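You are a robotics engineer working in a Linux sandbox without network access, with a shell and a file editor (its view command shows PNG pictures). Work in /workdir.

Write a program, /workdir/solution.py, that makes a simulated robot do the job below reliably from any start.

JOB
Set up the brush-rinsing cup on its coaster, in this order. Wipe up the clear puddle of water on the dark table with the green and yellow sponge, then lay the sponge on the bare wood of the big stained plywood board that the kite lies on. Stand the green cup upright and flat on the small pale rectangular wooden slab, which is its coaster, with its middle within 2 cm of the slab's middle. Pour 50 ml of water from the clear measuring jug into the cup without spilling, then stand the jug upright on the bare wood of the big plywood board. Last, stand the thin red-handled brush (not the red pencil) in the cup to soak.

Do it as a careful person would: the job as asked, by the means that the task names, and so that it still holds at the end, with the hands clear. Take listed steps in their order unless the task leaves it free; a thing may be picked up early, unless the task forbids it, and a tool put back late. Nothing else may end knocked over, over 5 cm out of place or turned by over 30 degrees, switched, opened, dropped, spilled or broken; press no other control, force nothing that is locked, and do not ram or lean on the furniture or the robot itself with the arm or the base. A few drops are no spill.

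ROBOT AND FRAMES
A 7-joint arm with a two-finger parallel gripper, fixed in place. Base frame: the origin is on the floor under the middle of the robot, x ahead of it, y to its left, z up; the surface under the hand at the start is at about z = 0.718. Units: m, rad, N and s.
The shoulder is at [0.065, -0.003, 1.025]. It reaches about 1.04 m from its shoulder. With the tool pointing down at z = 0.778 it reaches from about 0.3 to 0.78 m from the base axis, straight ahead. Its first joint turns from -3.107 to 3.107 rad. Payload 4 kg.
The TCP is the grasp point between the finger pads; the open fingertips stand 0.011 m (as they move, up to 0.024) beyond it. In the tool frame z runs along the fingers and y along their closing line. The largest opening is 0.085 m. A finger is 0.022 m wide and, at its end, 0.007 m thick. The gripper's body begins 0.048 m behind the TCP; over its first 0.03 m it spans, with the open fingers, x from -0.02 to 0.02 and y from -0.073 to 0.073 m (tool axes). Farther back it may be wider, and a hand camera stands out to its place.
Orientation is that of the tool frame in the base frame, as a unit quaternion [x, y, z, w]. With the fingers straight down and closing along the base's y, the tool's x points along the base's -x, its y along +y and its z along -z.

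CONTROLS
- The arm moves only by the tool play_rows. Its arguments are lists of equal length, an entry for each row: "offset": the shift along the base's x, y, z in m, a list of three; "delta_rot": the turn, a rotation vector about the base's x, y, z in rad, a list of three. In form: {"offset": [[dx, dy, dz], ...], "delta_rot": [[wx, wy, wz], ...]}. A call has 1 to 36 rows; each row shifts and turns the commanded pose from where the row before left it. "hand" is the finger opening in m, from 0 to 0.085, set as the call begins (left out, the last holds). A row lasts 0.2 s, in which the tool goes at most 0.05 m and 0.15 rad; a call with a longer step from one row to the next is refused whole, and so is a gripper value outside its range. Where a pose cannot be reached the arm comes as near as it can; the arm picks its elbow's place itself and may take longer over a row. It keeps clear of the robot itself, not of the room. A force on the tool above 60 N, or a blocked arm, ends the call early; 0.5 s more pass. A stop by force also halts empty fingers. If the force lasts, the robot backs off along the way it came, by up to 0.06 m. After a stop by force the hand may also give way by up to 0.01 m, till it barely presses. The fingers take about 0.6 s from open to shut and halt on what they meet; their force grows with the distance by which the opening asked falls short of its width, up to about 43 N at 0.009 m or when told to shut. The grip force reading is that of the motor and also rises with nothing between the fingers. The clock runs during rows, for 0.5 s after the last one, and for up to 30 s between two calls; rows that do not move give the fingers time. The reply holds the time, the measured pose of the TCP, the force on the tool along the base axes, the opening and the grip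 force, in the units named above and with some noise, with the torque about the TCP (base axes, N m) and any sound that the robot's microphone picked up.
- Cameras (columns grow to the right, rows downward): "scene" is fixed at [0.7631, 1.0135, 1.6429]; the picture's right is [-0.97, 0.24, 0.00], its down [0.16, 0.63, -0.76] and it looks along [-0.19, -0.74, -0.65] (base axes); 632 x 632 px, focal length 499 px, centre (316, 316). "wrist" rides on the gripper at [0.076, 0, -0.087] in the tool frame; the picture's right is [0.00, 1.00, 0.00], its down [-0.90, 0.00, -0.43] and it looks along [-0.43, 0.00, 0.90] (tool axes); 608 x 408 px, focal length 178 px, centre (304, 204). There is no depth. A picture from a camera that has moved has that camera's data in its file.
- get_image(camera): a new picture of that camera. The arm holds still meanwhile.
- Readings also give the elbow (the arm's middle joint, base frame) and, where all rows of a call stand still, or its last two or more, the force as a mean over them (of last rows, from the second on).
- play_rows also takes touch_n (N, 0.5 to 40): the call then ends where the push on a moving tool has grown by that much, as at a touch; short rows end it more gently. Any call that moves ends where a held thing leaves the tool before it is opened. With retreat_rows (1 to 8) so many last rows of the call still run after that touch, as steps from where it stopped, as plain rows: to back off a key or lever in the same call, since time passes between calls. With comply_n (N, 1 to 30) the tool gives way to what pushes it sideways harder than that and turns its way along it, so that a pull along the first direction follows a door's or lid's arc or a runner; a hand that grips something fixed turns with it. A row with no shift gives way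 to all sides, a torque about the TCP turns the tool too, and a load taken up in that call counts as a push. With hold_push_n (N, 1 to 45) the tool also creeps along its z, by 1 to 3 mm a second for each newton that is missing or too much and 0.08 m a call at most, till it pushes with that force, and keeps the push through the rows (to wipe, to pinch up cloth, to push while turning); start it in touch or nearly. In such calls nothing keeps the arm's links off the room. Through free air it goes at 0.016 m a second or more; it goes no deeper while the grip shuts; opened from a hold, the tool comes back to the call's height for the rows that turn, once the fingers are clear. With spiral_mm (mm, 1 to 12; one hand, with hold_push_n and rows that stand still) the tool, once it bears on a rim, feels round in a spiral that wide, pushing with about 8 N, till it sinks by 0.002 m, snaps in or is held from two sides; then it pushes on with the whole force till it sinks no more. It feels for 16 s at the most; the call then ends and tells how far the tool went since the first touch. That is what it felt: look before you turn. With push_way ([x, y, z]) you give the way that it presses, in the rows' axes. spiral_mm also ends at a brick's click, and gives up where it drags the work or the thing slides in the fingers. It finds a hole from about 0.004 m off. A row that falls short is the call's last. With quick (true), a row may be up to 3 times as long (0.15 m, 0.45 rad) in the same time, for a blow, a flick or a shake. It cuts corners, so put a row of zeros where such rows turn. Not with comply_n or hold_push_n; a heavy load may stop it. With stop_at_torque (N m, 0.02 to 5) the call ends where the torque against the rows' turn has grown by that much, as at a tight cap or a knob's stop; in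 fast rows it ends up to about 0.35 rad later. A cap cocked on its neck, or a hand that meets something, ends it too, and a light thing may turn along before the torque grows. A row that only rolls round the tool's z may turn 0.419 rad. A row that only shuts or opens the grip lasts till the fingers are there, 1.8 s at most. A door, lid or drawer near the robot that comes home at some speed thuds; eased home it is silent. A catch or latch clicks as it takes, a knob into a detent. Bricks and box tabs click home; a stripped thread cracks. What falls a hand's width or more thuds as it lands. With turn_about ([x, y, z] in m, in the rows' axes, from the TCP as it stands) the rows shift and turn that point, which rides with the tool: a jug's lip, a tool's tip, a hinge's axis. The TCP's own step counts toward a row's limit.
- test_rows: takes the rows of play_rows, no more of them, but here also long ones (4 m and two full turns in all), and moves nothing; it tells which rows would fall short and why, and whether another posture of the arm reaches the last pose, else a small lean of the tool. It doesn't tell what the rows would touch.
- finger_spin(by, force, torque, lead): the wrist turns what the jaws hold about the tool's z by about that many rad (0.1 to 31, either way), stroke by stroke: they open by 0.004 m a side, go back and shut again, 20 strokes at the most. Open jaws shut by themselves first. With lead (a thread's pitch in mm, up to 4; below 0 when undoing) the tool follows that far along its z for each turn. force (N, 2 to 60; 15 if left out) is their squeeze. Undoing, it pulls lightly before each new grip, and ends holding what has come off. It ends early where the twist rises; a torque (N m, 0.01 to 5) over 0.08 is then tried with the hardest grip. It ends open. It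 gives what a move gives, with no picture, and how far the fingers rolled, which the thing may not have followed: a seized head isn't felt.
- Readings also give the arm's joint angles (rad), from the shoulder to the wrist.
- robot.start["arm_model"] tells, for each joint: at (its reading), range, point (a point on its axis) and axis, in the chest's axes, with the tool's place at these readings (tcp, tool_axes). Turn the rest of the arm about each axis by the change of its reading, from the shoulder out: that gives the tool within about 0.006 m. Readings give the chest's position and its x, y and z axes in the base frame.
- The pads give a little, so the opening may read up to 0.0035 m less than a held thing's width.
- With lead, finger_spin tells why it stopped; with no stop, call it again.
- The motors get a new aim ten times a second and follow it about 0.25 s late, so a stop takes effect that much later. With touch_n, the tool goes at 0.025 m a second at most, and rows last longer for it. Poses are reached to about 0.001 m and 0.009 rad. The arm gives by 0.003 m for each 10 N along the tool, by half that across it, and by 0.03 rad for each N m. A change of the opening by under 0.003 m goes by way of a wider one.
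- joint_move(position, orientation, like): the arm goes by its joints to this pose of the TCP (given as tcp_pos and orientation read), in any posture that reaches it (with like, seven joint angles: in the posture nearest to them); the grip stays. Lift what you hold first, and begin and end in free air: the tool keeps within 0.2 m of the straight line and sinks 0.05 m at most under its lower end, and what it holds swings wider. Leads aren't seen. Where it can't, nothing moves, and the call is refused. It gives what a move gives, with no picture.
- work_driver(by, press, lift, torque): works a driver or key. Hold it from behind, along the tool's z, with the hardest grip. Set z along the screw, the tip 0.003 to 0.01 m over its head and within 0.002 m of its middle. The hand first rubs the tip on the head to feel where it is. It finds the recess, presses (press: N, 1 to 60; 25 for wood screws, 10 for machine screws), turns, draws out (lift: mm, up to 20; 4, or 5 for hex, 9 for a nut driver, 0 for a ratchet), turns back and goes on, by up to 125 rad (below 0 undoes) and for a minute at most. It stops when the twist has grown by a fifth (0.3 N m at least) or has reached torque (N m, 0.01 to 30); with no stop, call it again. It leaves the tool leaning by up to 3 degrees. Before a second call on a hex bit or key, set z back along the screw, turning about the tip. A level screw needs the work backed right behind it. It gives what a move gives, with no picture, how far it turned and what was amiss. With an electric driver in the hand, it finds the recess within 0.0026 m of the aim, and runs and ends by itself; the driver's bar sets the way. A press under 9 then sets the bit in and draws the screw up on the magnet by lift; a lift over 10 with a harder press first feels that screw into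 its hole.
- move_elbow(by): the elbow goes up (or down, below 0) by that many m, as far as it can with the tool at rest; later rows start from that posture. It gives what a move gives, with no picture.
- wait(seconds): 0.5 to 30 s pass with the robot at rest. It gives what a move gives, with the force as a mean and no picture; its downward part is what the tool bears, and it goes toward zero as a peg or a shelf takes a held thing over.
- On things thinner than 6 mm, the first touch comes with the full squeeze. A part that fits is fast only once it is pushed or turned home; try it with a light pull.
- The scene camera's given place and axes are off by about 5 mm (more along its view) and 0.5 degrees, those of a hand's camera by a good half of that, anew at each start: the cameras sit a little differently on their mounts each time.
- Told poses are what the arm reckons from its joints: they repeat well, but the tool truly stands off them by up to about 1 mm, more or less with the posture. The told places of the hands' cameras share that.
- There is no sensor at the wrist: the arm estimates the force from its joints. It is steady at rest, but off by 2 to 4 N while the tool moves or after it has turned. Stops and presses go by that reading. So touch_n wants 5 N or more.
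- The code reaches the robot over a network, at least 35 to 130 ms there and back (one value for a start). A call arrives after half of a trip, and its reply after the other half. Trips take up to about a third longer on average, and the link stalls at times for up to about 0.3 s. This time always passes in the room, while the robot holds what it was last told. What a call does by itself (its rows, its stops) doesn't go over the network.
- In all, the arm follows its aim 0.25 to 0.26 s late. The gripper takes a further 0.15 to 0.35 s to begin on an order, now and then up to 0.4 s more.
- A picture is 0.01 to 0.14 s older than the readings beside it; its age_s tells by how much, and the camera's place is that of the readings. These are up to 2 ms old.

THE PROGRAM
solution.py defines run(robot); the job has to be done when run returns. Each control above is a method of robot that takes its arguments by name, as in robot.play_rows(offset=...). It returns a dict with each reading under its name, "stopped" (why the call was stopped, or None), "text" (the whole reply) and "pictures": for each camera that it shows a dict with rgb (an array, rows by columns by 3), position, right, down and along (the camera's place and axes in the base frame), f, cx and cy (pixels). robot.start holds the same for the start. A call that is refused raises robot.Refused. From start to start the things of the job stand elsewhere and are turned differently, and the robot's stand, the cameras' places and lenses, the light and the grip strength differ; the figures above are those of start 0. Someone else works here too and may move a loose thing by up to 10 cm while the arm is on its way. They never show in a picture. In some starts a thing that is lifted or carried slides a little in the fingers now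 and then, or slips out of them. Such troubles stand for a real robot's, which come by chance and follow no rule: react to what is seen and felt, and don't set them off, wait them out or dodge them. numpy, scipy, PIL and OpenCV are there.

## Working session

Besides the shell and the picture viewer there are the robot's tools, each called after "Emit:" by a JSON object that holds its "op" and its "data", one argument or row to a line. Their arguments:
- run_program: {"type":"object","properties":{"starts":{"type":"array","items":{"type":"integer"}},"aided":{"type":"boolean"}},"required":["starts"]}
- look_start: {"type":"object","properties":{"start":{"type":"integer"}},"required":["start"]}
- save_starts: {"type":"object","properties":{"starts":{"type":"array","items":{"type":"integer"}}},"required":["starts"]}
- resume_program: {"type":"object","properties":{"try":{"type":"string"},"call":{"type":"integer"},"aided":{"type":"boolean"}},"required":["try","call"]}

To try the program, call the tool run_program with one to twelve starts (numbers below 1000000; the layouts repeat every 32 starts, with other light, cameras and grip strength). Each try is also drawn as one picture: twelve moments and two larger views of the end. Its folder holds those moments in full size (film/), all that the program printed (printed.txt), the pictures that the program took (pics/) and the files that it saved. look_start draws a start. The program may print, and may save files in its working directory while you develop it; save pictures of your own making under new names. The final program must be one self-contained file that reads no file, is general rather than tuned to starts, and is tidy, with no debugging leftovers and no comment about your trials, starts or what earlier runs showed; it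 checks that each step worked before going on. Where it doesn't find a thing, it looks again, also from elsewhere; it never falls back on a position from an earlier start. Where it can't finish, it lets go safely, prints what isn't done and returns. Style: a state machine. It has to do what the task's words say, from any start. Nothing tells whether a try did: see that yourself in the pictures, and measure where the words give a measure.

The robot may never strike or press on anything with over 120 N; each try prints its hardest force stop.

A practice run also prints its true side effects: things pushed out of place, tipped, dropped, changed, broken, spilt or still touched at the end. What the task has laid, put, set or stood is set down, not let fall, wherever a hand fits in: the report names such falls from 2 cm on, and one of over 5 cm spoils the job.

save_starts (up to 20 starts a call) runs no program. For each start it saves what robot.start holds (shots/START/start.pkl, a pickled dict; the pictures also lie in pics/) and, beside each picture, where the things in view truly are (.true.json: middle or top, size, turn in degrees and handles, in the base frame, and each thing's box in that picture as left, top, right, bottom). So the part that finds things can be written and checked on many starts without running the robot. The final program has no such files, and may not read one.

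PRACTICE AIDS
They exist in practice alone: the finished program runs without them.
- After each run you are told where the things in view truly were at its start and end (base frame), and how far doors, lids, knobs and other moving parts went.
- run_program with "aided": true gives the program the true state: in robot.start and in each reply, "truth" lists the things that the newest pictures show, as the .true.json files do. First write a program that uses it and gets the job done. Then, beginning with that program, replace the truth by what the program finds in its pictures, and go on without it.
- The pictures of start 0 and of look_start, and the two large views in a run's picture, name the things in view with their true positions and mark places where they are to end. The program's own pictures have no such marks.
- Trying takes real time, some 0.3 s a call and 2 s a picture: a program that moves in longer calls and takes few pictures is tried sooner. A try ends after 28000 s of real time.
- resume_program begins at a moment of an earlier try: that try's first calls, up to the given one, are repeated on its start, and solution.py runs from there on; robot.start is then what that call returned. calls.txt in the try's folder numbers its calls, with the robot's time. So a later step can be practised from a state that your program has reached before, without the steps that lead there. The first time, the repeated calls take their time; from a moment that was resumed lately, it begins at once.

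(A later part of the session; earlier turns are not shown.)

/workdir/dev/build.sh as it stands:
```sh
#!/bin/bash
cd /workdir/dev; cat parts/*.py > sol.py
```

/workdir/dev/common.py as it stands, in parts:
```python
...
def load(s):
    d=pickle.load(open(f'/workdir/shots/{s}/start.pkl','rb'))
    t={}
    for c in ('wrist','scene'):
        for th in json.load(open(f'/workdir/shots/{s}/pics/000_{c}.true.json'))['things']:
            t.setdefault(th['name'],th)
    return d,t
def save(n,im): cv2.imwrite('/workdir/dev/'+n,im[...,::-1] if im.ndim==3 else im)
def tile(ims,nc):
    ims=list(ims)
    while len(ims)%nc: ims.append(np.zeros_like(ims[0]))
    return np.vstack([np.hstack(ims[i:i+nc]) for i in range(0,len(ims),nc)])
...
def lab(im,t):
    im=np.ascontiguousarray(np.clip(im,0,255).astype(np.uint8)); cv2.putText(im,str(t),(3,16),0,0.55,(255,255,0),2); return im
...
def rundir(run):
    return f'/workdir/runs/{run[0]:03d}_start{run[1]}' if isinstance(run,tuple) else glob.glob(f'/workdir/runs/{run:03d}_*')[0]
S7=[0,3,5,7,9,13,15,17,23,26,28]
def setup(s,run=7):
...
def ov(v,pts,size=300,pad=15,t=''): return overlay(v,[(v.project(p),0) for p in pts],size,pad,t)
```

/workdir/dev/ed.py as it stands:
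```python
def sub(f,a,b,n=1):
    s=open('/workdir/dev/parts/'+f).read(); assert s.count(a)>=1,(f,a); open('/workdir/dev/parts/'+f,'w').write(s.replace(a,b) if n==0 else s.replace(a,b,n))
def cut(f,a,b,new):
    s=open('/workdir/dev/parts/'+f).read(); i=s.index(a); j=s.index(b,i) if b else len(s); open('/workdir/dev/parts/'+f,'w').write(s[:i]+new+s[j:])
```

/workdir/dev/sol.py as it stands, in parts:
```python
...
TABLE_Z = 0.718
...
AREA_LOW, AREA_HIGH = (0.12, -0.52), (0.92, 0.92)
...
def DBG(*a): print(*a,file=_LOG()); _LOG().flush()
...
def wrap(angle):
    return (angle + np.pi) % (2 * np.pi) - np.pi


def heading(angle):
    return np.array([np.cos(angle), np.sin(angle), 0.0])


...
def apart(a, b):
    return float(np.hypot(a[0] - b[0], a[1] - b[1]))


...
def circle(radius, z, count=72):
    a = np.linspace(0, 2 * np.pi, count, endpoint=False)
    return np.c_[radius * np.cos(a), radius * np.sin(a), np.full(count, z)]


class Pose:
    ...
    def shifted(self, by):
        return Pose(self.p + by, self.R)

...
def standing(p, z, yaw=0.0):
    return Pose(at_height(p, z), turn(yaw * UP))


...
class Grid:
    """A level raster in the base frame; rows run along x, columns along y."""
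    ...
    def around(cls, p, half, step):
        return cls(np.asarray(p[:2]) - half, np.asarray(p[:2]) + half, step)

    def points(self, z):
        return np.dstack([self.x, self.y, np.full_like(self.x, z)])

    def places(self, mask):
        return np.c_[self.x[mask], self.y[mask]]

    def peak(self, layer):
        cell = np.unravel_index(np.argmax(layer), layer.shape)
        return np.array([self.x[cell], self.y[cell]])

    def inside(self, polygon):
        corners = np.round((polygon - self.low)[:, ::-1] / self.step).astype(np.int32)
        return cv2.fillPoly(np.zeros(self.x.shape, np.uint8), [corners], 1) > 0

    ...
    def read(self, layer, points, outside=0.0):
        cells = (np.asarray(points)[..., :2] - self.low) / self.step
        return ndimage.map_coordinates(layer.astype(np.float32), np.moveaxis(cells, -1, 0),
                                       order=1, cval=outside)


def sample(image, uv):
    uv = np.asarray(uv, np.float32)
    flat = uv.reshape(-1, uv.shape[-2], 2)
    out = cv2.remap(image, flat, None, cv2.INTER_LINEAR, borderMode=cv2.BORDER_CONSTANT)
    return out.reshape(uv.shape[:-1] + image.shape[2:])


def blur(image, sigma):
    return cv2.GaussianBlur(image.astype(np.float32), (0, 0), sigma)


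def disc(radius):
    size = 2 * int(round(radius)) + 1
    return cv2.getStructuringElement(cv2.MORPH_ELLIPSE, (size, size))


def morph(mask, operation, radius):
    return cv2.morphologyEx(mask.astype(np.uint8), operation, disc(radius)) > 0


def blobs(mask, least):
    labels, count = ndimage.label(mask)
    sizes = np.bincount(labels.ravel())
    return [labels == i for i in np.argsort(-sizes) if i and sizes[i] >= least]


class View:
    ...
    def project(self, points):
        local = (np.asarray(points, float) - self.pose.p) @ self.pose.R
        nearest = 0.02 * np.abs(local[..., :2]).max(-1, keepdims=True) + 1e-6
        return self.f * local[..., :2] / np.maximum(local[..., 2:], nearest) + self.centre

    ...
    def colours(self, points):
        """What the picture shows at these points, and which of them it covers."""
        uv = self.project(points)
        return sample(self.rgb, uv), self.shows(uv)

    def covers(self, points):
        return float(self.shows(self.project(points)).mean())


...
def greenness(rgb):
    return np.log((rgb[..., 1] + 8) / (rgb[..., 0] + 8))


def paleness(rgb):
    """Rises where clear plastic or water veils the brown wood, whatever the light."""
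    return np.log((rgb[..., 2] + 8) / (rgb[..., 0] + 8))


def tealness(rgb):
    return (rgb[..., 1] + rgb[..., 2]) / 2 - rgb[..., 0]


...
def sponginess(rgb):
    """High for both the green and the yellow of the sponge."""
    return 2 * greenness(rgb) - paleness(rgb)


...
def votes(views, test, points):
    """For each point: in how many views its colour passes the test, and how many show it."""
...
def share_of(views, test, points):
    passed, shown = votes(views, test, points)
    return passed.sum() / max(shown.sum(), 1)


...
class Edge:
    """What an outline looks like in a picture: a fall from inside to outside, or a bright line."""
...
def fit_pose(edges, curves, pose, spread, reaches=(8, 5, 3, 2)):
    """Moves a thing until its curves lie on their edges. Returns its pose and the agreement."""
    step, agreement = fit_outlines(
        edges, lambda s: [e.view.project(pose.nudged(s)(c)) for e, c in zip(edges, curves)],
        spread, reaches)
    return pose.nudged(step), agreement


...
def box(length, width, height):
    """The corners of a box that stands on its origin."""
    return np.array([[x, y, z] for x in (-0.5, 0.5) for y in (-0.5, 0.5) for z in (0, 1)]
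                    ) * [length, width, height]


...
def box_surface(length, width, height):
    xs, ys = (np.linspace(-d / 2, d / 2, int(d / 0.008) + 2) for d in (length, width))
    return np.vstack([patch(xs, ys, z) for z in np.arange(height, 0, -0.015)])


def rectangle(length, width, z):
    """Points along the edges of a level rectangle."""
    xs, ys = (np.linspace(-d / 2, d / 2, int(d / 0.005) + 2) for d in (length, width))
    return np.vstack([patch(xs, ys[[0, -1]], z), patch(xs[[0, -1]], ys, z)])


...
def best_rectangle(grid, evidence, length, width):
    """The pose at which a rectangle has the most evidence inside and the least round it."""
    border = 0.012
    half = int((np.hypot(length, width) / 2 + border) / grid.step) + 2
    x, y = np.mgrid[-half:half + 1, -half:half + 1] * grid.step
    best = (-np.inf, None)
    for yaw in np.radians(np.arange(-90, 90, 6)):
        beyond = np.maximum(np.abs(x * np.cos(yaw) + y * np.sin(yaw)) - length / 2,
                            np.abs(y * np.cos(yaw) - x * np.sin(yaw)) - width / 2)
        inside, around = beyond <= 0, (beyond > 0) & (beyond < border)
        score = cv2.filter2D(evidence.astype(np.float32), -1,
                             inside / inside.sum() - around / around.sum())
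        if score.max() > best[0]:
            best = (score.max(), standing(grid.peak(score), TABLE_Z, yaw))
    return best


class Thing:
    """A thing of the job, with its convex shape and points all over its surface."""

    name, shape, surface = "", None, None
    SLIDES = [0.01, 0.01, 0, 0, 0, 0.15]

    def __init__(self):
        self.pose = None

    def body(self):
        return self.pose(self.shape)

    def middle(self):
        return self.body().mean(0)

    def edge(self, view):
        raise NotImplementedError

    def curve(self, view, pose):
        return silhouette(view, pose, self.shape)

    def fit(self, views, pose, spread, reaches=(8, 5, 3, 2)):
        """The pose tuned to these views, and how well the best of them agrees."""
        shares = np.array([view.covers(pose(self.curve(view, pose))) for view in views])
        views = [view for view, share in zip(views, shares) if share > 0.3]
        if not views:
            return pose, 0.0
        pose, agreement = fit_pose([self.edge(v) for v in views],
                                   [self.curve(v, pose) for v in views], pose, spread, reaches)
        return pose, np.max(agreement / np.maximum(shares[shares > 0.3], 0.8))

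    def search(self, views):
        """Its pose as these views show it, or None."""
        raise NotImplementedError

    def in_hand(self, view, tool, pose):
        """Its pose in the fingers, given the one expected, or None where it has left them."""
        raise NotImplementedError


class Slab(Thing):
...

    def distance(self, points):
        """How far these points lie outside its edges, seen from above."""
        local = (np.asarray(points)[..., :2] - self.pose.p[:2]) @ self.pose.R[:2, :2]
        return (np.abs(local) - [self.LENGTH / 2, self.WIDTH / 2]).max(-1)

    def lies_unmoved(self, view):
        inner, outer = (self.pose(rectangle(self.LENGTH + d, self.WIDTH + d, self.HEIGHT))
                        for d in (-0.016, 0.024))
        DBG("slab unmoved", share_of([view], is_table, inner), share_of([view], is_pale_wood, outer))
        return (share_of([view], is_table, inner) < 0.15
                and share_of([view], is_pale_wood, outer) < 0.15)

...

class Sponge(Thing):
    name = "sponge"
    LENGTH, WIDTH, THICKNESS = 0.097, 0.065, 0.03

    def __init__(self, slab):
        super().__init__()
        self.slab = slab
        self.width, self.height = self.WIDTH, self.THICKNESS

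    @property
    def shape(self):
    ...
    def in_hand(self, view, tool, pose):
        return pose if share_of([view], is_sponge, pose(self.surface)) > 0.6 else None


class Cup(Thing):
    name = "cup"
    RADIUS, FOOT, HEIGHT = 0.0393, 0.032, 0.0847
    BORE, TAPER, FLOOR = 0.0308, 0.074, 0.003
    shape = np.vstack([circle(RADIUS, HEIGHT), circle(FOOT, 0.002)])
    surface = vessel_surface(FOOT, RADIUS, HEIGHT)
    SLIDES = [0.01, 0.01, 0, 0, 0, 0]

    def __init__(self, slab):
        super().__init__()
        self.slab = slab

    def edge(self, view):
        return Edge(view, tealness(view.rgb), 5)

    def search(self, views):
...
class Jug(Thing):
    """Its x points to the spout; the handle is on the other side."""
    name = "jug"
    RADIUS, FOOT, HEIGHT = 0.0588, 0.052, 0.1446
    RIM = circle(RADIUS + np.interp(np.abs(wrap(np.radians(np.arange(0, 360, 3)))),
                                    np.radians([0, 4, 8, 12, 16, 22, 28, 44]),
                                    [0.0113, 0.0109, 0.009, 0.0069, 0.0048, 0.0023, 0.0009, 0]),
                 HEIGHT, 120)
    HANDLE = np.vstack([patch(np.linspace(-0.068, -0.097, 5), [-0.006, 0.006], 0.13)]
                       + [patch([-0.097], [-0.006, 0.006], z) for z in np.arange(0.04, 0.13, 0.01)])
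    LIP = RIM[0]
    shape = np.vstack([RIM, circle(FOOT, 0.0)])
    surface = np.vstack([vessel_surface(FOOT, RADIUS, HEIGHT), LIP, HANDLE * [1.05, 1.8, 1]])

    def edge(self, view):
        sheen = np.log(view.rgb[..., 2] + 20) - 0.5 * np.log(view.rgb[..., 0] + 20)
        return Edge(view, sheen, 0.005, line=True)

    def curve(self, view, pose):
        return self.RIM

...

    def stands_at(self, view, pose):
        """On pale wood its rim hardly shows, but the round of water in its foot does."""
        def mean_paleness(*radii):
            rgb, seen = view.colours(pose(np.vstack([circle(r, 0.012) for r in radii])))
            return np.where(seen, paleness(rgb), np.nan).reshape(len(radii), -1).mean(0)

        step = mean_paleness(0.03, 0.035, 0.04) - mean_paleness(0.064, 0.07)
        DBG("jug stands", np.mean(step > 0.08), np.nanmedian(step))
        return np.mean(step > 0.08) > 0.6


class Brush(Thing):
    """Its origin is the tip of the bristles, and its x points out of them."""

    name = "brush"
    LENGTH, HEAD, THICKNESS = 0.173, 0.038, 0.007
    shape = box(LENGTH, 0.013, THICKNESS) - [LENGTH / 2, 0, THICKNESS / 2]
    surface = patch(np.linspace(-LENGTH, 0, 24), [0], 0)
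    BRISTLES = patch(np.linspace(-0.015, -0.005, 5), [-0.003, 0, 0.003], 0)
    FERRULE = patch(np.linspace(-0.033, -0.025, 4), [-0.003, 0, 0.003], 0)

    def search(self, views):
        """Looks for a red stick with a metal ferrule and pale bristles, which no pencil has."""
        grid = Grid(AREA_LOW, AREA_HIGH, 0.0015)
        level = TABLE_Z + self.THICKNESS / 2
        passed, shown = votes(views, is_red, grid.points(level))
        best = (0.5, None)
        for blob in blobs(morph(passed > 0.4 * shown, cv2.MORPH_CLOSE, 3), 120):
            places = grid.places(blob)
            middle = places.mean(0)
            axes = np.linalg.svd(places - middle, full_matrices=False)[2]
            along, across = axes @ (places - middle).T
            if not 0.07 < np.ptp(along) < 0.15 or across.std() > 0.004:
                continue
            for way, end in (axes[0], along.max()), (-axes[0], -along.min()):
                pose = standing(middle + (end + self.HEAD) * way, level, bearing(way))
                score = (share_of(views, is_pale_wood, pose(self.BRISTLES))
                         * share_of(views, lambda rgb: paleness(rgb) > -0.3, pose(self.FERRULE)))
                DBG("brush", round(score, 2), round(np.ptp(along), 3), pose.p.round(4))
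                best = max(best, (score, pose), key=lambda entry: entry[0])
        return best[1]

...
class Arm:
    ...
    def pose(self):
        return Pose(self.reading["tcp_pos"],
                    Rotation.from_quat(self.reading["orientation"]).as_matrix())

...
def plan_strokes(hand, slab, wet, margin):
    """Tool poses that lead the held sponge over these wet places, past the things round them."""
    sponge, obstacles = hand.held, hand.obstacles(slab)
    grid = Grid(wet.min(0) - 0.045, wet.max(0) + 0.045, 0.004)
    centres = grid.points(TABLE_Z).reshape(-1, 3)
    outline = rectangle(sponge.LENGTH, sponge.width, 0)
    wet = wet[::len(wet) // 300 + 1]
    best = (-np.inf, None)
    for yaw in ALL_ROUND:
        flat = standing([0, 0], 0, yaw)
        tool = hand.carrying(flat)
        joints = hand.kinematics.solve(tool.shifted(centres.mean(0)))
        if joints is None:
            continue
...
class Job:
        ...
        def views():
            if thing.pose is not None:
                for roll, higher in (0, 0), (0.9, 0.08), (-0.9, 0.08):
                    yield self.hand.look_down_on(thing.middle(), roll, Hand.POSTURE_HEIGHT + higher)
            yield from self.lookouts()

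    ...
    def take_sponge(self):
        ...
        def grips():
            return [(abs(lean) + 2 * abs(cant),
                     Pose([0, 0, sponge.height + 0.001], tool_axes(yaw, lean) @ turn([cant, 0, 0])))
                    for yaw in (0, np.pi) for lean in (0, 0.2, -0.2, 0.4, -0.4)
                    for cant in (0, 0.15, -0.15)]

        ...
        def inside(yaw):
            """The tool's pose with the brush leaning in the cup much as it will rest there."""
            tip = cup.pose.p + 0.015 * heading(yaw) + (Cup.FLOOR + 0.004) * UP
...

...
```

View /workdir/dev/a.png

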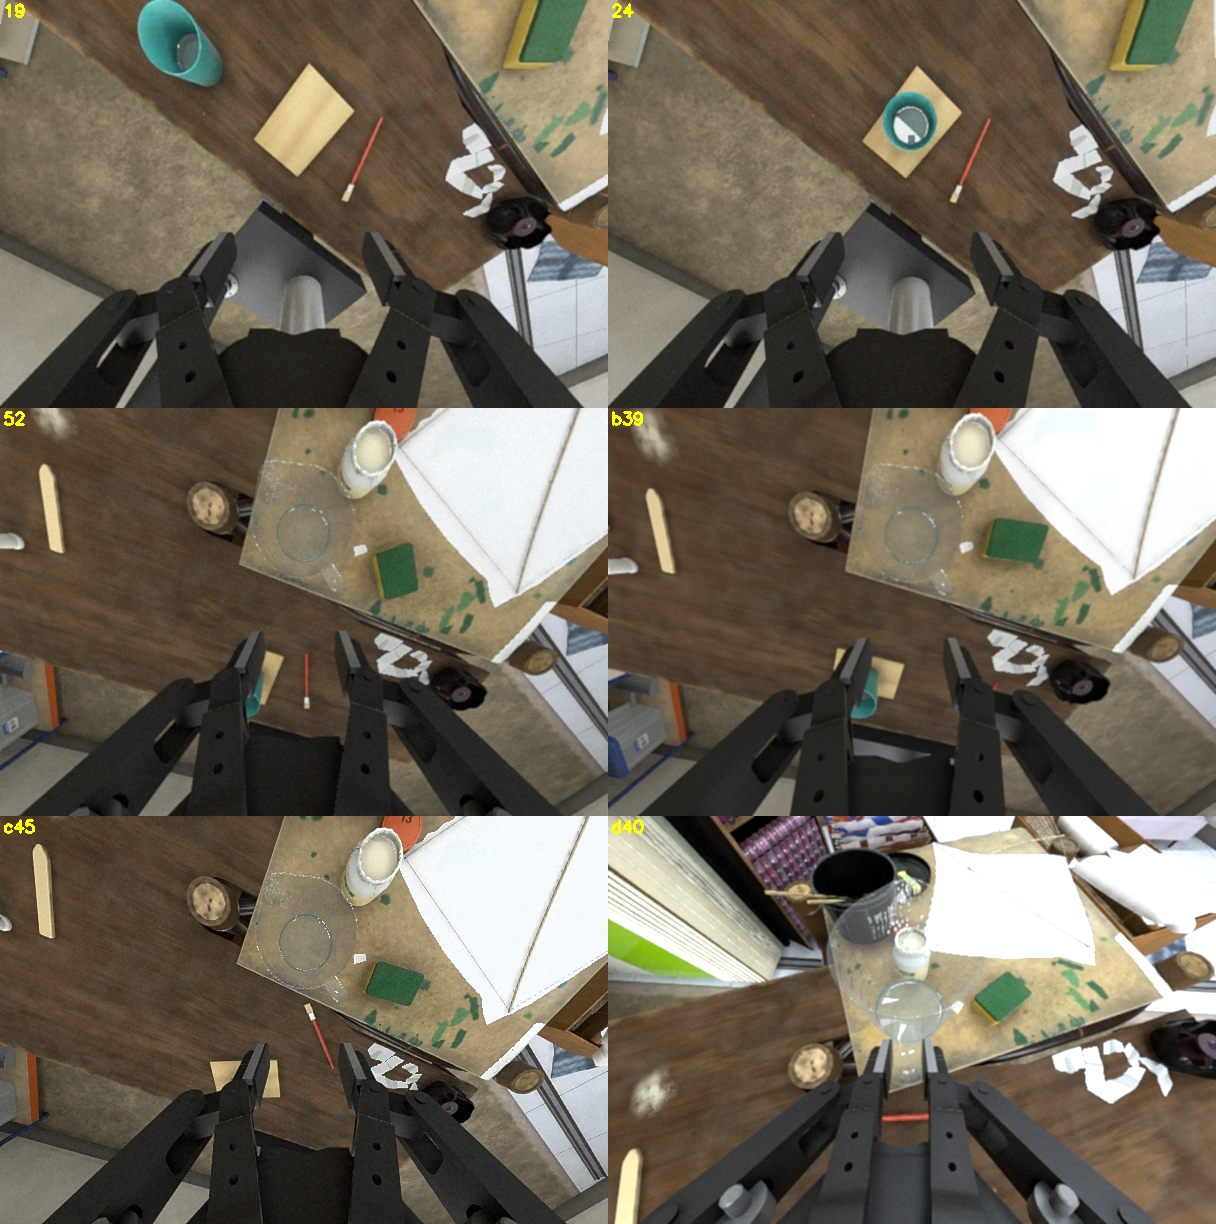

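```bash
cd /workdir/dev && for s in 3 5 20 0; do grep -v "^     \.\|^slab\|^cup\|^sponge\|^eas" ../runs/010_start$s/log.txt | sed -n '/jug stands/,$p' | tr '\n' ';' | sed 's/  */ /g' | cut -c1-700; echo; done; python3 -c "
from common import *
import sol
a=views((10,0)); b=views((10,3)); c=views((10,5)); d=views((10,20))
ims=[]
for v,p in ((a[52],(.699,.248)),(b[39],(.699,.19)),(d[41],(.699,.188))):
    u=v.project(np.array([*p,.8])).astype(int); cr=cv2.getRectSubPix(v.rgb,(150,150),(float(u[0]),float(u[1])))
    z=lambda x:cv2.resize(x,(400,400),interpolation=cv2.INTER_CUBIC)
    g=lambda x:np.dstack([x]*3)
    ims+=[lab(z(cr),''),lab(z(g((sol.paleness(cr)+.7)*350)),'pale'),lab(z(g((sol.greenness(cr)+.25)*800)),'green')]
save('a.png',tile(ims,3))"
```

```text
jug stands 0.3472222222222222 0.068893105;== TAKE_JUG 300.9; pic 40;jug 0.0035 0.3 [ 0.558 -0.1116 0.718 ] 45.3;jug 0.0035 0.3 [ 0.558 -0.1116 0.718 ] 45.3; pic 41;jug 0.0062 0.43 [0.1268 0.0902 0.718 ] 131.6;jug 0.0062 0.43 [0.1268 0.0902 0.718 ] 131.6; pic 42;jug 0.0056 0.3 [0.9156 0.3386 0.718 ] -82.8;jug 0.0056 0.3 [0.9156 0.3386 0.718 ] -82.8; pic 43;jug 0.0055 0.3 [0.2034 0.87 0.718 ] -169.4;jug 0.0055 0.3 [0.2034 0.87 0.718 ] -169.4; pic 44;jug 0.0054 0.2 [0.1207 0.5664 0.718 ] -135.8; pic 45;jug 0.0058 0.18 [0.1567 0.362 0.718 ] -122.7; pic 46;jug 0.0038 0.27 [0.6778 0.1542 0.718 ] 157.2;jug 0.0038 0.27 [0.6778 0.1542 0.718 ] 157.2; pic 47;jug 0.0058 0.52 [ 0.5569 -0.1649 0.718 ] 94.

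jug stands 0.3611111111111111 0.05812802;== TAKE_JUG 342.9; pic 46;jug 0.0039 0.46 [ 0.7397 -0.1068 0.718 ] -57.8;jug 0.0039 0.46 [ 0.7397 -0.1068 0.718 ] -57.8; pic 47;jug 0.0054 0.32 [ 0.8372 -0.0746 0.718 ] -149.8; pic 48;jug 0.0062 0.79 [0.6894 0.2921 0.718 ] 60.0;jug 0.0062 0.79 [0.6894 0.2921 0.718 ] 60.0; pic 49;jug 0.0047 0.44 [0.918 0.1363 0.718 ] 27.8; pic 50;jug 0.0051 0.15 [0.122 0.5959 0.718 ] -21.9;jug 0.0051 0.15 [0.122 0.5959 0.718 ] -21.9; pic 51;jug 0.0078 0.42 [0.1177 0.2176 0.718 ] -169.6;jug 0.0078 0.42 [0.1177 0.2176 0.718 ] -169.6; pic 52;jug 0.0047 0.27 [0.9156 0.4502 0.718 ] -62.1;jug 0.0047 0.27 [0.9156 0.4502 0.718 ] -62.1; pic 53;jug 0.0051 0.48 [0.1508 0.8513 0.7

jug stands 0.4166666666666667 0.07071365;== TAKE_JUG 335.5; pic 42;jug 0.0041 0.36 [ 0.5991 -0.2694 0.718 ] 17.5;jug 0.0041 0.36 [ 0.5991 -0.2694 0.718 ] 17.5; pic 43;jug 0.0054 0.39 [0.1188 0.2472 0.718 ] -132.4;jug 0.0054 0.39 [0.1188 0.2472 0.718 ] -132.4; pic 44;jug 0.0045 0.25 [0.9194 0.4022 0.718 ] -159.0;jug 0.0045 0.25 [0.9194 0.4022 0.718 ] -159.0; pic 45;jug 0.0057 0.29 [0.2003 0.8746 0.718 ] 177.2;jug 0.0057 0.29 [0.2003 0.8746 0.718 ] 177.2; pic 46;jug 0.0064 0.28 [0.1654 0.6392 0.718 ] -45.1; pic 47;jug 0.0066 0.31 [0.1174 0.3614 0.718 ] 153.3; pic 48;jug 0.0047 0.37 [0.6374 0.1432 0.718 ] -139.4;jug 0.0047 0.37 [0.6374 0.1432 0.718 ] -139.4; pic 49;jug 0.0041 0.34 [0.7562 0.177

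jug stands 0.2361111111111111 0.056192793;== TAKE_JUG 379.1; pic 53;jug 0.0038 0.37 [ 0.7505 -0.136 0.718 ] -74.2;jug 0.0038 0.37 [ 0.7505 -0.136 0.718 ] -74.2; pic 54;jug 0.0072 0.45 [0.1267 0.1576 0.718 ] -151.8;jug 0.0072 0.45 [0.1267 0.1576 0.718 ] -151.8; pic 55;jug 0.0045 0.8 [0.698 0.2465 0.718 ] 55.1;jug 0.0045 0.8 [0.698 0.2465 0.718 ] 55.1; pic 56;jug 0.0054 0.32 [0.9158 0.0898 0.718 ] -6.3; pic 57;jug 0.0044 0.95 [0.6978 0.2472 0.718 ] 55.3;jug 0.0044 0.95 [0.6978 0.2472 0.718 ] 55.3; pic 58;jug 0.0053 0.62 [0.9153 0.2358 0.718 ] -63.1;PRINT Could not take the jug: the hand can't get at the jug;== RECOVER 400.3;== TAKE_JUG 404.9; pic 59;jug 0.0074 0.26 [ 0.9195 -0.0575 0.718 ] 153
```

View /workdir/dev/a.png

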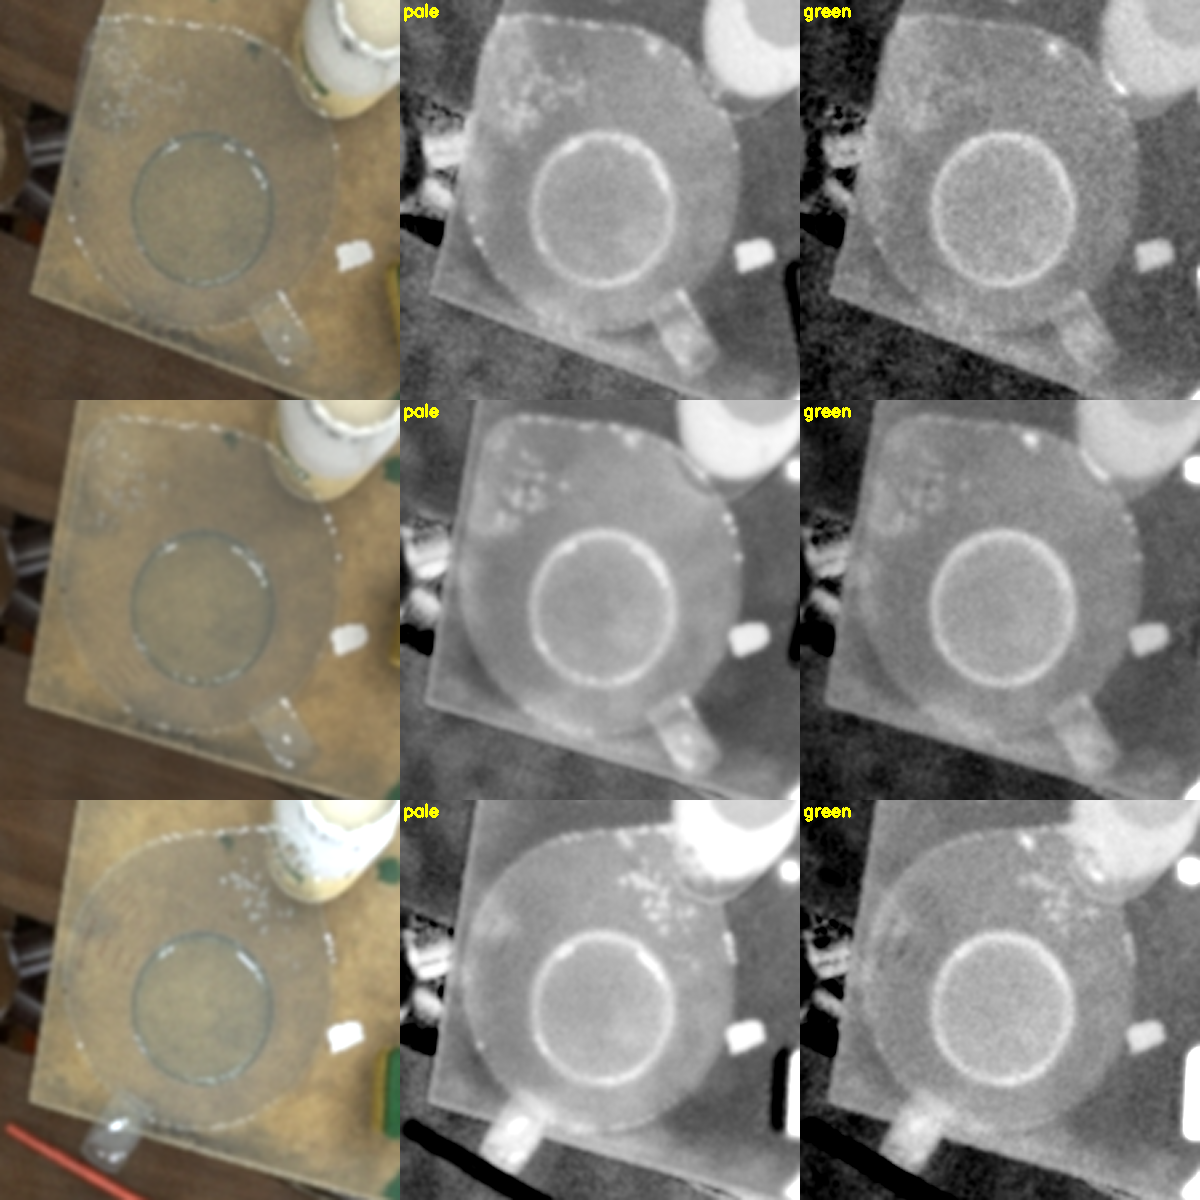

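```bash
cd /workdir/dev && ls ../runs/010_start0 ../runs/010_start0/film | head -40; cat > jugset.py <<'E'
from common import *
import sol,re
def jp(c,yaw):
    return sol.standing(np.array([c[0],c[1],0])-0.016*sol.heading(np.radians(yaw)),sol.TABLE_Z,np.radians(yaw+180))
def marks(run):
    out={}; n=-1
    for l in open(rundir(run)+'/log.txt'):
        m=re.match(r'   pic (\d+)',l)
        if m: n=int(m[1])
        if l.startswith('=='): out.setdefault(l.split()[1],n+1)
    return out
def jugset():
    out=[]
    for s in S7:
        V,t,slab,cup=setup(s); j=t['measuring jug']
        out+=[(f'7.{s}.{i}',v,jp(j['centre'],j['yaw'])) for i,v in enumerate(V)]
    end={3:([.689,.178],-130),5:([.682,.277],-122),20:([.684,.193],162),0:([.69,.235],-125)}
    for s in end:
        V=views((10,s)); m=marks((10,s)); j=load(s)[1]['measuring jug']
        out+=[(f'10.{s}.{i}',V[i],jp(j['centre'],j['yaw'])) for i in range(m['TAKE_JUG']+2)]
        out+=[(f'10.{s}.{i}',V[i],jp(*end[s])) for i in range(m['STAND_JUG']+1,len(V))]
    return out
if __name__=='__main__':
    sol.DBG=lambda *a:0
    pickle.dump(jugset(),open('/tmp/jugset.pkl','wb'))
E
python3 jugset.py; cat > t3.py <<'E'
from common import *
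from sol import *
import sol
J=pickle.load(open('/tmp/jugset.pkl','rb')); jug=Jug(); ims=[]
rows=[]
for n,v,p in J:
    if v.covers(p(jug.shape))<.9: continue
    q,a=jug.fit([v],p,jug.SLIDES,(4,3,2))
    e=Edge(v,paleness(v.rgb),0.012,line=True)
    r=[fit_pose([e],[circle(0.051,h)],q,[0.002,0.002,0.005,0,0,0],(3,2)) +(h,) for h in (0.016,0.026,0.036)]
    w,b,h=max(r,key=lambda x:x[1][0])
    rows.append((n,round(apart(v.pose.p,p.p)/(v.pose.p[2]-.718),1),round(a,2),round(b[0],2),round(h+w.p[2]-q.p[2],3)))
    if b[0]<.6 and len(ims)<16: ims.append(ov(v,[w(circle(.051,h,12)),q(jug.RIM[::10])],t=f'{n} {b[0]:.2f}'))
print(len(rows)); R=np.array([r[1:] for r in rows]); print(np.percentile(R,[0,5,10,25,50,75,95],axis=0))
save('a.png',tile(ims,4))
E
python3 t3.py
```

```text
../runs/010_start0:
calls.txt
film
film.png
log.txt
picmeta.json
pics
printed.txt
solution.py

../runs/010_start0/film:
00_0s.png
01_22s.png
02_43s.png
03_80s.png
04_98s.png
05_126s.png
06_149s.png
07_188s.png
08_226s.png
09_285s.png
10_337s.png
11_418s.png
70
[[ 0.       0.63     0.49    -0.033  ]
 [ 0.1      0.7245   0.5745  -0.02755]
 [ 0.1      0.739    0.61    -0.0251 ]
 [ 0.1      0.8125   0.7125  -0.016  ]
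 [ 0.3      0.88     0.88    -0.005  ]
 [ 0.6      0.93     0.99     0.01775]
 [ 0.9      0.99     1.       0.03275]]
```

View /workdir/dev/a.png

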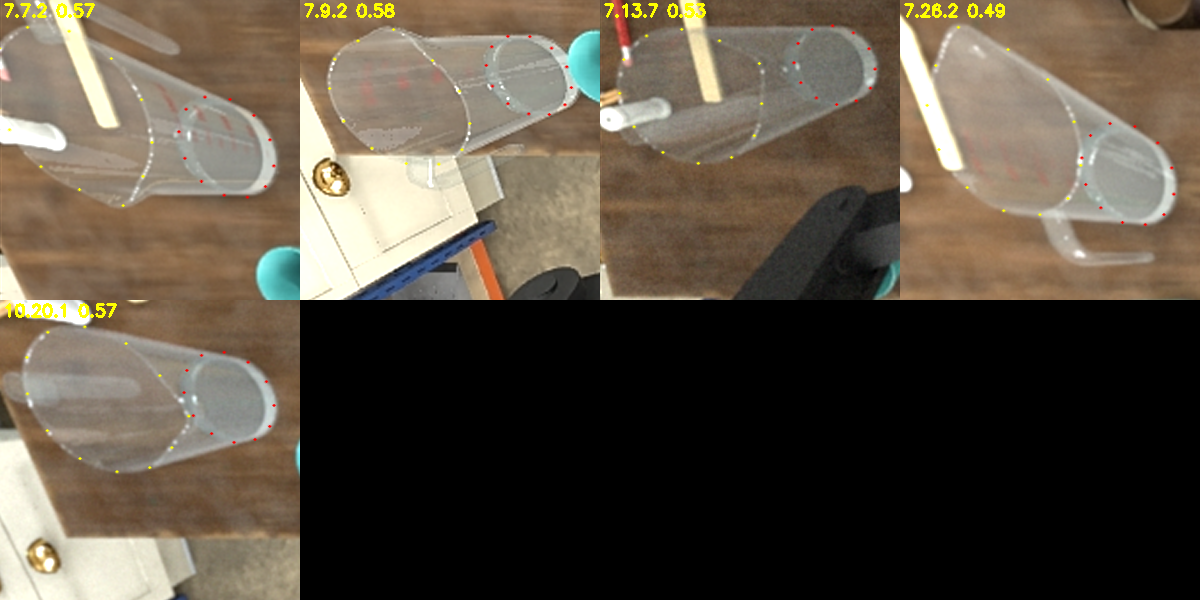

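```bash
cd /workdir/dev && cat > t3.py <<'E'
from common import *
from sol import *
import sol
J=pickle.load(open('/tmp/jugset.pkl','rb')); jug=Jug()
rs=np.arange(.042,.0535,.001); hs=np.arange(0.006,0.045,0.003)
for name,sel in (('full',lambda p:p.p[0]<.65),('after',lambda p:p.p[0]>.65)):
    S=0;k=0
    for n,v,p in J:
        if v.covers(p(jug.shape))<.9 or not sel(p): continue
        q,a=jug.fit([v],p,jug.SLIDES,(4,3,2))
        L=paleness(v.rgb); r=np.clip(blur(L,.7)-blur(L,1.6),-.03,.03)
        S=S+np.array([[sample(r,v.project(q(circle(x,h)))).mean() for x in rs] for h in hs]); k+=1
    i,j=np.unravel_index(S.argmax(),S.shape); print(name,k,rs[j],hs[i],S.max()/k); print((S/k*1000).round(0).astype(int)[max(0,i-3):i+4])
E
python3 t3.py
```

```text
full 37 0.05000000000000001 0.012000000000000002 0.016324766
[[ 2  3  5  7  9 12 14 15 15 12  7  1]
 [ 1  2  4  6  9 12 14 16 16 14 10  5]
 [ 1  2  4  6  9 12 14 16 16 15 12  7]
 [ 1  3  5  7  9 12 14 15 16 15 12  8]
 [ 1  3  5  7 10 12 14 16 16 14 11  7]
 [ 2  3  5  8 11 14 15 16 14 12  7  3]]
after 33 0.04700000000000001 0.015000000000000003 0.02145683
[[-5 -2  3  8 13 18 20 19 16 11  4 -2]
 [-4 -1  5 11 16 20 21 19 15  9  2 -4]
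 [-4  1  7 13 18 21 21 18 14  7  0 -7]
 [-2  3  9 15 19 21 20 17 11  3 -3 -8]
 [ 0  5 11 16 20 21 18 13  7  0 -6 -9]
 [ 2  7 13 17 20 19 15  9  3 -3 -7 -9]
 [ 4  9 14 17 18 16 11  6  0 -5 -7 -8]]
```

```bash
cd /workdir/dev && python3 - <<'E'
from ed import *
f='30_things.py'
sub(f,'''    SLIDES = [0.01, 0.01, 0, 0, 0, 0.15]

    def __init__(self):
        self.pose = None
''','''    SLIDES, REACHES = [0.01, 0.01, 0, 0, 0, 0.15], (8, 5, 3, 2)
    RASTER = 0.004

    def __init__(self, slab=None):
        self.pose, self.slab = None, slab
''')
cut(f,'''    def fit(self, views, pose, spread, reaches=(8, 5, 3, 2)):''','''    def in_hand(self, view, tool, pose):
        """Its pose in the fingers''','''    def resting(self, spot, yaw=0.0):
        """Its pose where it rests at a spot: on the slab, or else on the table."""
        on_slab = self.slab and self.slab.pose and self.slab.distance(spot) < 0
        return standing(spot, TABLE_Z + (Slab.HEIGHT if on_slab else 0), yaw)

    def fit(self, views, pose):
        """The pose tuned to these views, and how well the best of them agrees."""
        shares = np.array([view.covers(pose(self.curve(view, pose))) for view in views])
        views = [view for view, share in zip(views, shares) if share > 0.3]
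        if not views:
            return pose, 0.0
        pose, agreement = fit_pose([self.edge(view) for view in views],
                                   [self.curve(view, pose) for view in views],
                                   pose, self.SLIDES, self.REACHES)
        return pose, np.max(agreement / np.maximum(shares[shares > 0.3], 0.8))

    def area(self, anywhere):
        if anywhere or self.pose is None:
            return Grid(AREA_LOW, AREA_HIGH, self.RASTER)
        return Grid.around(self.middle(), 0.22, self.RASTER)

    def guess(self, views, grid):
        """Roughly the pose within the grid that suits these views best."""
        raise NotImplementedError

    def looks_right(self, views, pose):
        """Whether what lies within its outline there is like this thing."""
        raise NotImplementedError

    def search(self, views, anywhere=False, least_agreement=0.55):
        """Its pose as these views show it, or None. As a rule it is sought near its last place."""
        guesses = [self.guess(views, self.area(anywhere))]
        if self.pose is not None:
            guesses.append(self.resting(self.pose.p, self.pose.yaw))
        fits = sorted((self.fit(views, guess) for guess in guesses), key=lambda fit: -fit[1])
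        DBG(self.name, *[(round(a, 2), p.p.round(4).tolist(), round(np.degrees(p.yaw), 1), bool(self.looks_right(views, p))) for p, a in fits])
        return next((pose for pose, agreement in fits
                     if agreement > least_agreement and self.looks_right(views, pose)), None)

''')
cut(f,'''    def search(self, views):
        grid = Grid(AREA_LOW, AREA_HIGH, 0.004)
        passed, shown = votes(views, is_pale_wood''','''    def distance(self, points):''','''    def guess(self, views, grid):
        passed, shown = votes(views, is_pale_wood, grid.points(TABLE_Z + self.HEIGHT))
        return best_rectangle(grid, (passed + 0.05) / (shown + 0.1), self.LENGTH, self.WIDTH)

    def looks_right(self, views, pose):
        inner, outer = (pose(rectangle(self.LENGTH + d, self.WIDTH + d, self.HEIGHT))
                        for d in (-0.016, 0.03))
        return share_of(views, is_table, inner) < 0.15 and share_of(views, is_pale_wood, outer) < 0.2

''')
cut(f,'''    def lies_unmoved(self, view):''','''class Sponge(Thing)''','''
''')
s=open('parts/'+f).read().replace('.max(-1)\n\n\n\nclass','.max(-1)\n\n\nclass'); open('parts/'+f,'w').write(s)
cut(f,'''    LENGTH, WIDTH, THICKNESS = 0.097, 0.065, 0.03''','''    def in_hand(self, view, tool, pose):
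        return pose if share_of([view], is_sponge''','''    LENGTH, WIDTH, HEIGHT = 0.097, 0.065, 0.03
    shape = (box(LENGTH - 0.02, WIDTH - 0.02, HEIGHT)[:, None] + circle(0.01, 0, 16)).reshape(-1, 3)
    surface = box_surface(LENGTH, WIDTH, HEIGHT)
    REACHES = (12, 8, 5, 3)

    def edge(self, view):
        return Edge(view, np.clip(sponginess(view.rgb), 0.2, 0.6), 0.04)

    def guess(self, views, grid):
        passed, shown = votes(views, is_sponge, grid.points(TABLE_Z + 0.7 * self.HEIGHT))
        pose = best_rectangle(grid, passed / (shown + 0.1), self.LENGTH, self.WIDTH)
        return self.resting(pose.p, pose.yaw)

    def looks_right(self, views, pose):
        return share_of(views, is_sponge, pose(self.surface)) > 0.5

''')
cut(f,'''    def __init__(self, slab):
        super().__init__()
        self.slab = slab

    def edge(self, view):
        return Edge(view, tealness''','''    def in_hand(self, view, tool, pose):
        return pose if share_of([view], is_teal''','''    def edge(self, view):
        return Edge(view, tealness(view.rgb), 5)

    def guess(self, views, grid):
        """At the rim's height, its mouth is the widest round within the teal."""
        passed, shown = votes(views, is_teal, grid.points(TABLE_Z + self.HEIGHT + 0.004))
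        teal = morph(passed > 0.5 * shown, cv2.MORPH_CLOSE, 2)
        for largest in blobs(teal, 1)[:1]:
            teal = grid.inside(cv2.convexHull(grid.places(largest).astype(np.float32))[:, 0])
        return self.resting(grid.peak(blur(ndimage.distance_transform_edt(teal), 1.0)))

    def looks_right(self, views, pose):
        return share_of(views, is_teal, pose(self.surface)) > 0.25

''')
sub(f,'''    SLIDES = [0.01, 0.01, 0, 0, 0, 0]
''','''    SLIDES, REACHES = [0.01, 0.01, 0, 0, 0, 0], (16, 8, 4, 2)
    RASTER = 0.003
''')
cut(f,'''    def search(self, views):
        grid = Grid(AREA_LOW, AREA_HIGH, 0.002)
        ridges''','''    def in_hand(self, view, tool, pose):
        """The jug can swing''','''    def guess(self, views, grid):
        """Its rim and the edge of its water are two pale rings, one above the other."""
        def lines(points):
            return sum(sample(ridge, view.project(points)) for view, ridge in zip(views, ridges))

        def rings(radius, height, width):
            ring = np.exp(-((np.hypot(*np.mgrid[-34:35, -34:35]) * grid.step - radius) / width) ** 2)
            return np.maximum(correlate(lines(grid.points(TABLE_Z + height)), ring / ring.sum()), 0)

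        def likeness(pose):
            beside = [pose.shifted(pose.R @ [0, y, 0]) for y in (-0.028, 0, 0.028)]
            veil = 0
            for view in views:
                rgb, seen = view.colours([side(self.HANDLE) for side in beside])
                left, handle, right = paleness(rgb)
                veil += np.mean(np.clip(2 * handle - left - right, -0.2, 0.2) * seen.all(0))
            return lines(pose(self.RIM)).sum() + 2 * veil

        ridges = [pale_lines(view) for view in views]
        spot = grid.peak(rings(self.RADIUS, self.HEIGHT, 0.002) * rings(*self.WATER_EDGE, 0.003))
        return max((self.resting(spot, yaw) for yaw in np.radians(np.arange(0, 360, 4))), key=likeness)

    def looks_right(self, views, pose):
        radius, height = self.WATER_EDGE
        rings = pose([circle(radius + wider, height) for wider in (-0.002, 0, 0.002)])
        marks = [(sample(pale_lines(view), view.project(rings)).max(0) > 0.008)[view.colours(rings[1])[1]]
                 for view in views]
        self.dbg = sum(m.sum() for m in marks) / max(1, sum(map(len, marks)))  # DBG
        return sum(m.sum() for m in marks) > 0.55 * sum(len(m) for m in marks)

''')
sub(f,'''        sheen = np.log(view.rgb[..., 2] + 20) - 0.5 * np.log(view.rgb[..., 0] + 20)
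        return Edge(view, sheen, 0.005, line=True)''','''        return Edge(view, sheen(view.rgb), 0.005, line=True)''')
sub(f,'''    LIP = RIM[0]
''','''    LIP, WATER_EDGE = RIM[0], (0.048, 0.018)
    REACHES, RASTER = (4, 3, 2), 0.002
''')
cut(f,'''    def stands_at(self, view, pose):''','''class Brush(Thing)''','''
''')
s=open('parts/'+f).read().replace('\n\n\n\nclass','\n\n\nclass'); open('parts/'+f,'w').write(s)
sub(f,'''    def search(self, views):
        """Looks for a red stick with a metal ferrule and pale bristles, which no pencil has."""
        grid = Grid(AREA_LOW, AREA_HIGH, 0.0015)
''','''    def search(self, views, anywhere=False, least_agreement=0.5):
        """Looks for a red stick with a metal ferrule and pale bristles, which no pencil has."""
        grid = self.area(anywhere)
''')
sub(f,'best = (0.5, None)\n        for blob','best = (least_agreement, None)\n        for blob')
sub(f,'''[-0.003, 0, 0.003], 0)

    def search''','''[-0.003, 0, 0.003], 0)
    RASTER = 0.0015

    def search''')
sub(f,'''        score = cv2.filter2D(evidence.astype(np.float32), -1,
                             inside / inside.sum() - around / around.sum())
''','''        score = correlate(evidence, inside / inside.sum() - around / around.sum())
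''')
sub(f,'''TABLE_Z, yaw))
    return best
''','''TABLE_Z, yaw))
    return best[1]
''')
g='20_camera.py'
sub(g,'''def disc(radius):''','''def correlate(image, kernel):
    return cv2.filter2D(image.astype(np.float32), -1, kernel, borderType=cv2.BORDER_REPLICATE)


def disc(radius):''')
sub(g,'''def tealness(rgb):''','''def sheen(rgb):
    return np.log(rgb[..., 2] + 20) - 0.5 * np.log(rgb[..., 0] + 20)


def pale_lines(view):
    layer = paleness(view.rgb)
    return np.clip(blur(layer, 0.7) - blur(layer, 1.6), -0.03, 0.03) * view.open


def tealness(rgb):''')
j='60_job.py'
s=open('parts/'+j).read().replace('sponge.width','Sponge.WIDTH').replace('sponge.height','Sponge.HEIGHT').replace('sponge.LENGTH','Sponge.LENGTH'); open('parts/'+j,'w').write(s)
E
sh build.sh; cat > t3.py <<'E'
from common import *
from sol import *
import sol,time
sol.DBG=lambda *a:0
J=pickle.load(open('/tmp/jugset.pkl','rb')); jug=Jug(); rng=np.random.default_rng(0)
T=[];F=[];E=[]; t0=time.time()
for n,v,p in J:
    c=v.covers(p(jug.shape))
    for anywhere in (0,1):
        jug.pose=p.shifted(.1*heading(rng.uniform(0,7)))
        q,a=jug.fit([v],jug.guess([v],jug.area(anywhere))); ok=jug.looks_right([v],q)
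        good=apart(q.p,p.p)<.008; dy=np.degrees(wrap(q.yaw-p.yaw))
        (T if good else F).append((a,jug.dbg))
        if good and a>.55 and ok: E.append((apart(q.p,p.p)*1000,abs(dy)))
        if (c>.8 and not(good and ok and a>.55)) or (ok and a>.55 and (not good or abs(dy)>8)): print(n,anywhere,'cover %.2f'%c,good,'a %.2f ring %.2f dy %.0f'%(a,jug.dbg,dy))
print(len(T),np.percentile(T,[0,5,25,50],axis=0).round(2).tolist(),len(F),np.percentile(F,[50,90,97,100],axis=0).round(2).tolist(),np.percentile(E,[50,90,100],axis=0).round(1).tolist(),(time.time()-t0)/len(J)/2)
E
python3 t3.py
```

```text
7.5.2 1 cover 0.77 True a 0.58 ring 0.81 dy 163
7.23.0 0 cover 0.84 True a 0.78 ring 1.00 dy -10
7.23.1 1 cover 0.76 True a 0.66 ring 0.90 dy 10
10.3.18 0 cover 0.73 True a 0.64 ring 0.96 dy -63
10.3.18 1 cover 0.73 True a 0.64 ring 0.92 dy -66
10.3.46 0 cover 1.00 True a 0.58 ring 0.97 dy 38
10.5.53 0 cover 0.79 True a 0.58 ring 0.92 dy -110
10.5.53 1 cover 0.79 True a 0.57 ring 0.92 dy -82
10.20.24 0 cover 0.87 True a 0.76 ring 1.00 dy -22
10.20.24 1 cover 0.87 True a 0.74 ring 1.00 dy -22
10.20.41 0 cover 1.00 False a 0.31 ring 0.49 dy 56
10.20.42 0 cover 1.00 False a 0.35 ring 0.46 dy 154
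10.20.63 0 cover 0.79 True a 0.65 ring 1.00 dy 176
10.20.63 1 cover 0.79 True a 0.65 ring 1.00 dy 175
10.0.55 0 cover 1.00 False a 0.33 ring 0.42 dy 6
257 [[0.0, 0.37], [0.31, 0.58], [0.63, 0.86], [0.8, 0.96]] 269 [[0.22, 0.44], [0.4, 0.68], [0.46, 0.88], [0.52, 1.0]] [[1.8, 0.8], [2.8, 6.3], [4.7, 176.1]] 0.06189524628816902
```

```bash
cd /workdir/dev && python3 - <<'E'
from ed import *
cut('20_camera.py','def correlate(','def disc(','')
sub('30_things.py','''        score = correlate(evidence, inside / inside.sum() - around / around.sum())
''','''        score = cv2.filter2D(evidence, -1, inside / inside.sum() - around / around.sum(),
                             borderType=cv2.BORDER_REPLICATE)
''')
sub('30_things.py','''            return np.maximum(correlate(lines(grid.points(TABLE_Z + height)), ring / ring.sum()), 0)
''','''            return cv2.filter2D(lines(grid.points(TABLE_Z + height)), -1, ring,
                                borderType=cv2.BORDER_CONSTANT).clip(0)
''')
E
sh build.sh; cat > t4.py <<'E'
from common import *
from sol import *
import sol,time
sol.DBG=lambda *a:0
J=pickle.load(open('/tmp/jugset.pkl','rb')); jug=Jug(); ims=[]
for n,v,p in J:
    if n in ('7.5.2','7.23.0','10.3.18','10.3.46','10.5.53','10.20.24','10.20.63','7.23.1'):
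        jug.pose=p; q,a=jug.fit([v],jug.guess([v],jug.area(0)))
        ims.append(ov(v,[np.vstack([q(jug.HANDLE),q(jug.RIM[::6])]),np.vstack([p(jug.HANDLE),p(jug.LIP)])],t=n))
save('a.png',tile(ims,4))
E
python3 t4.py
```

```text
(no output)
```

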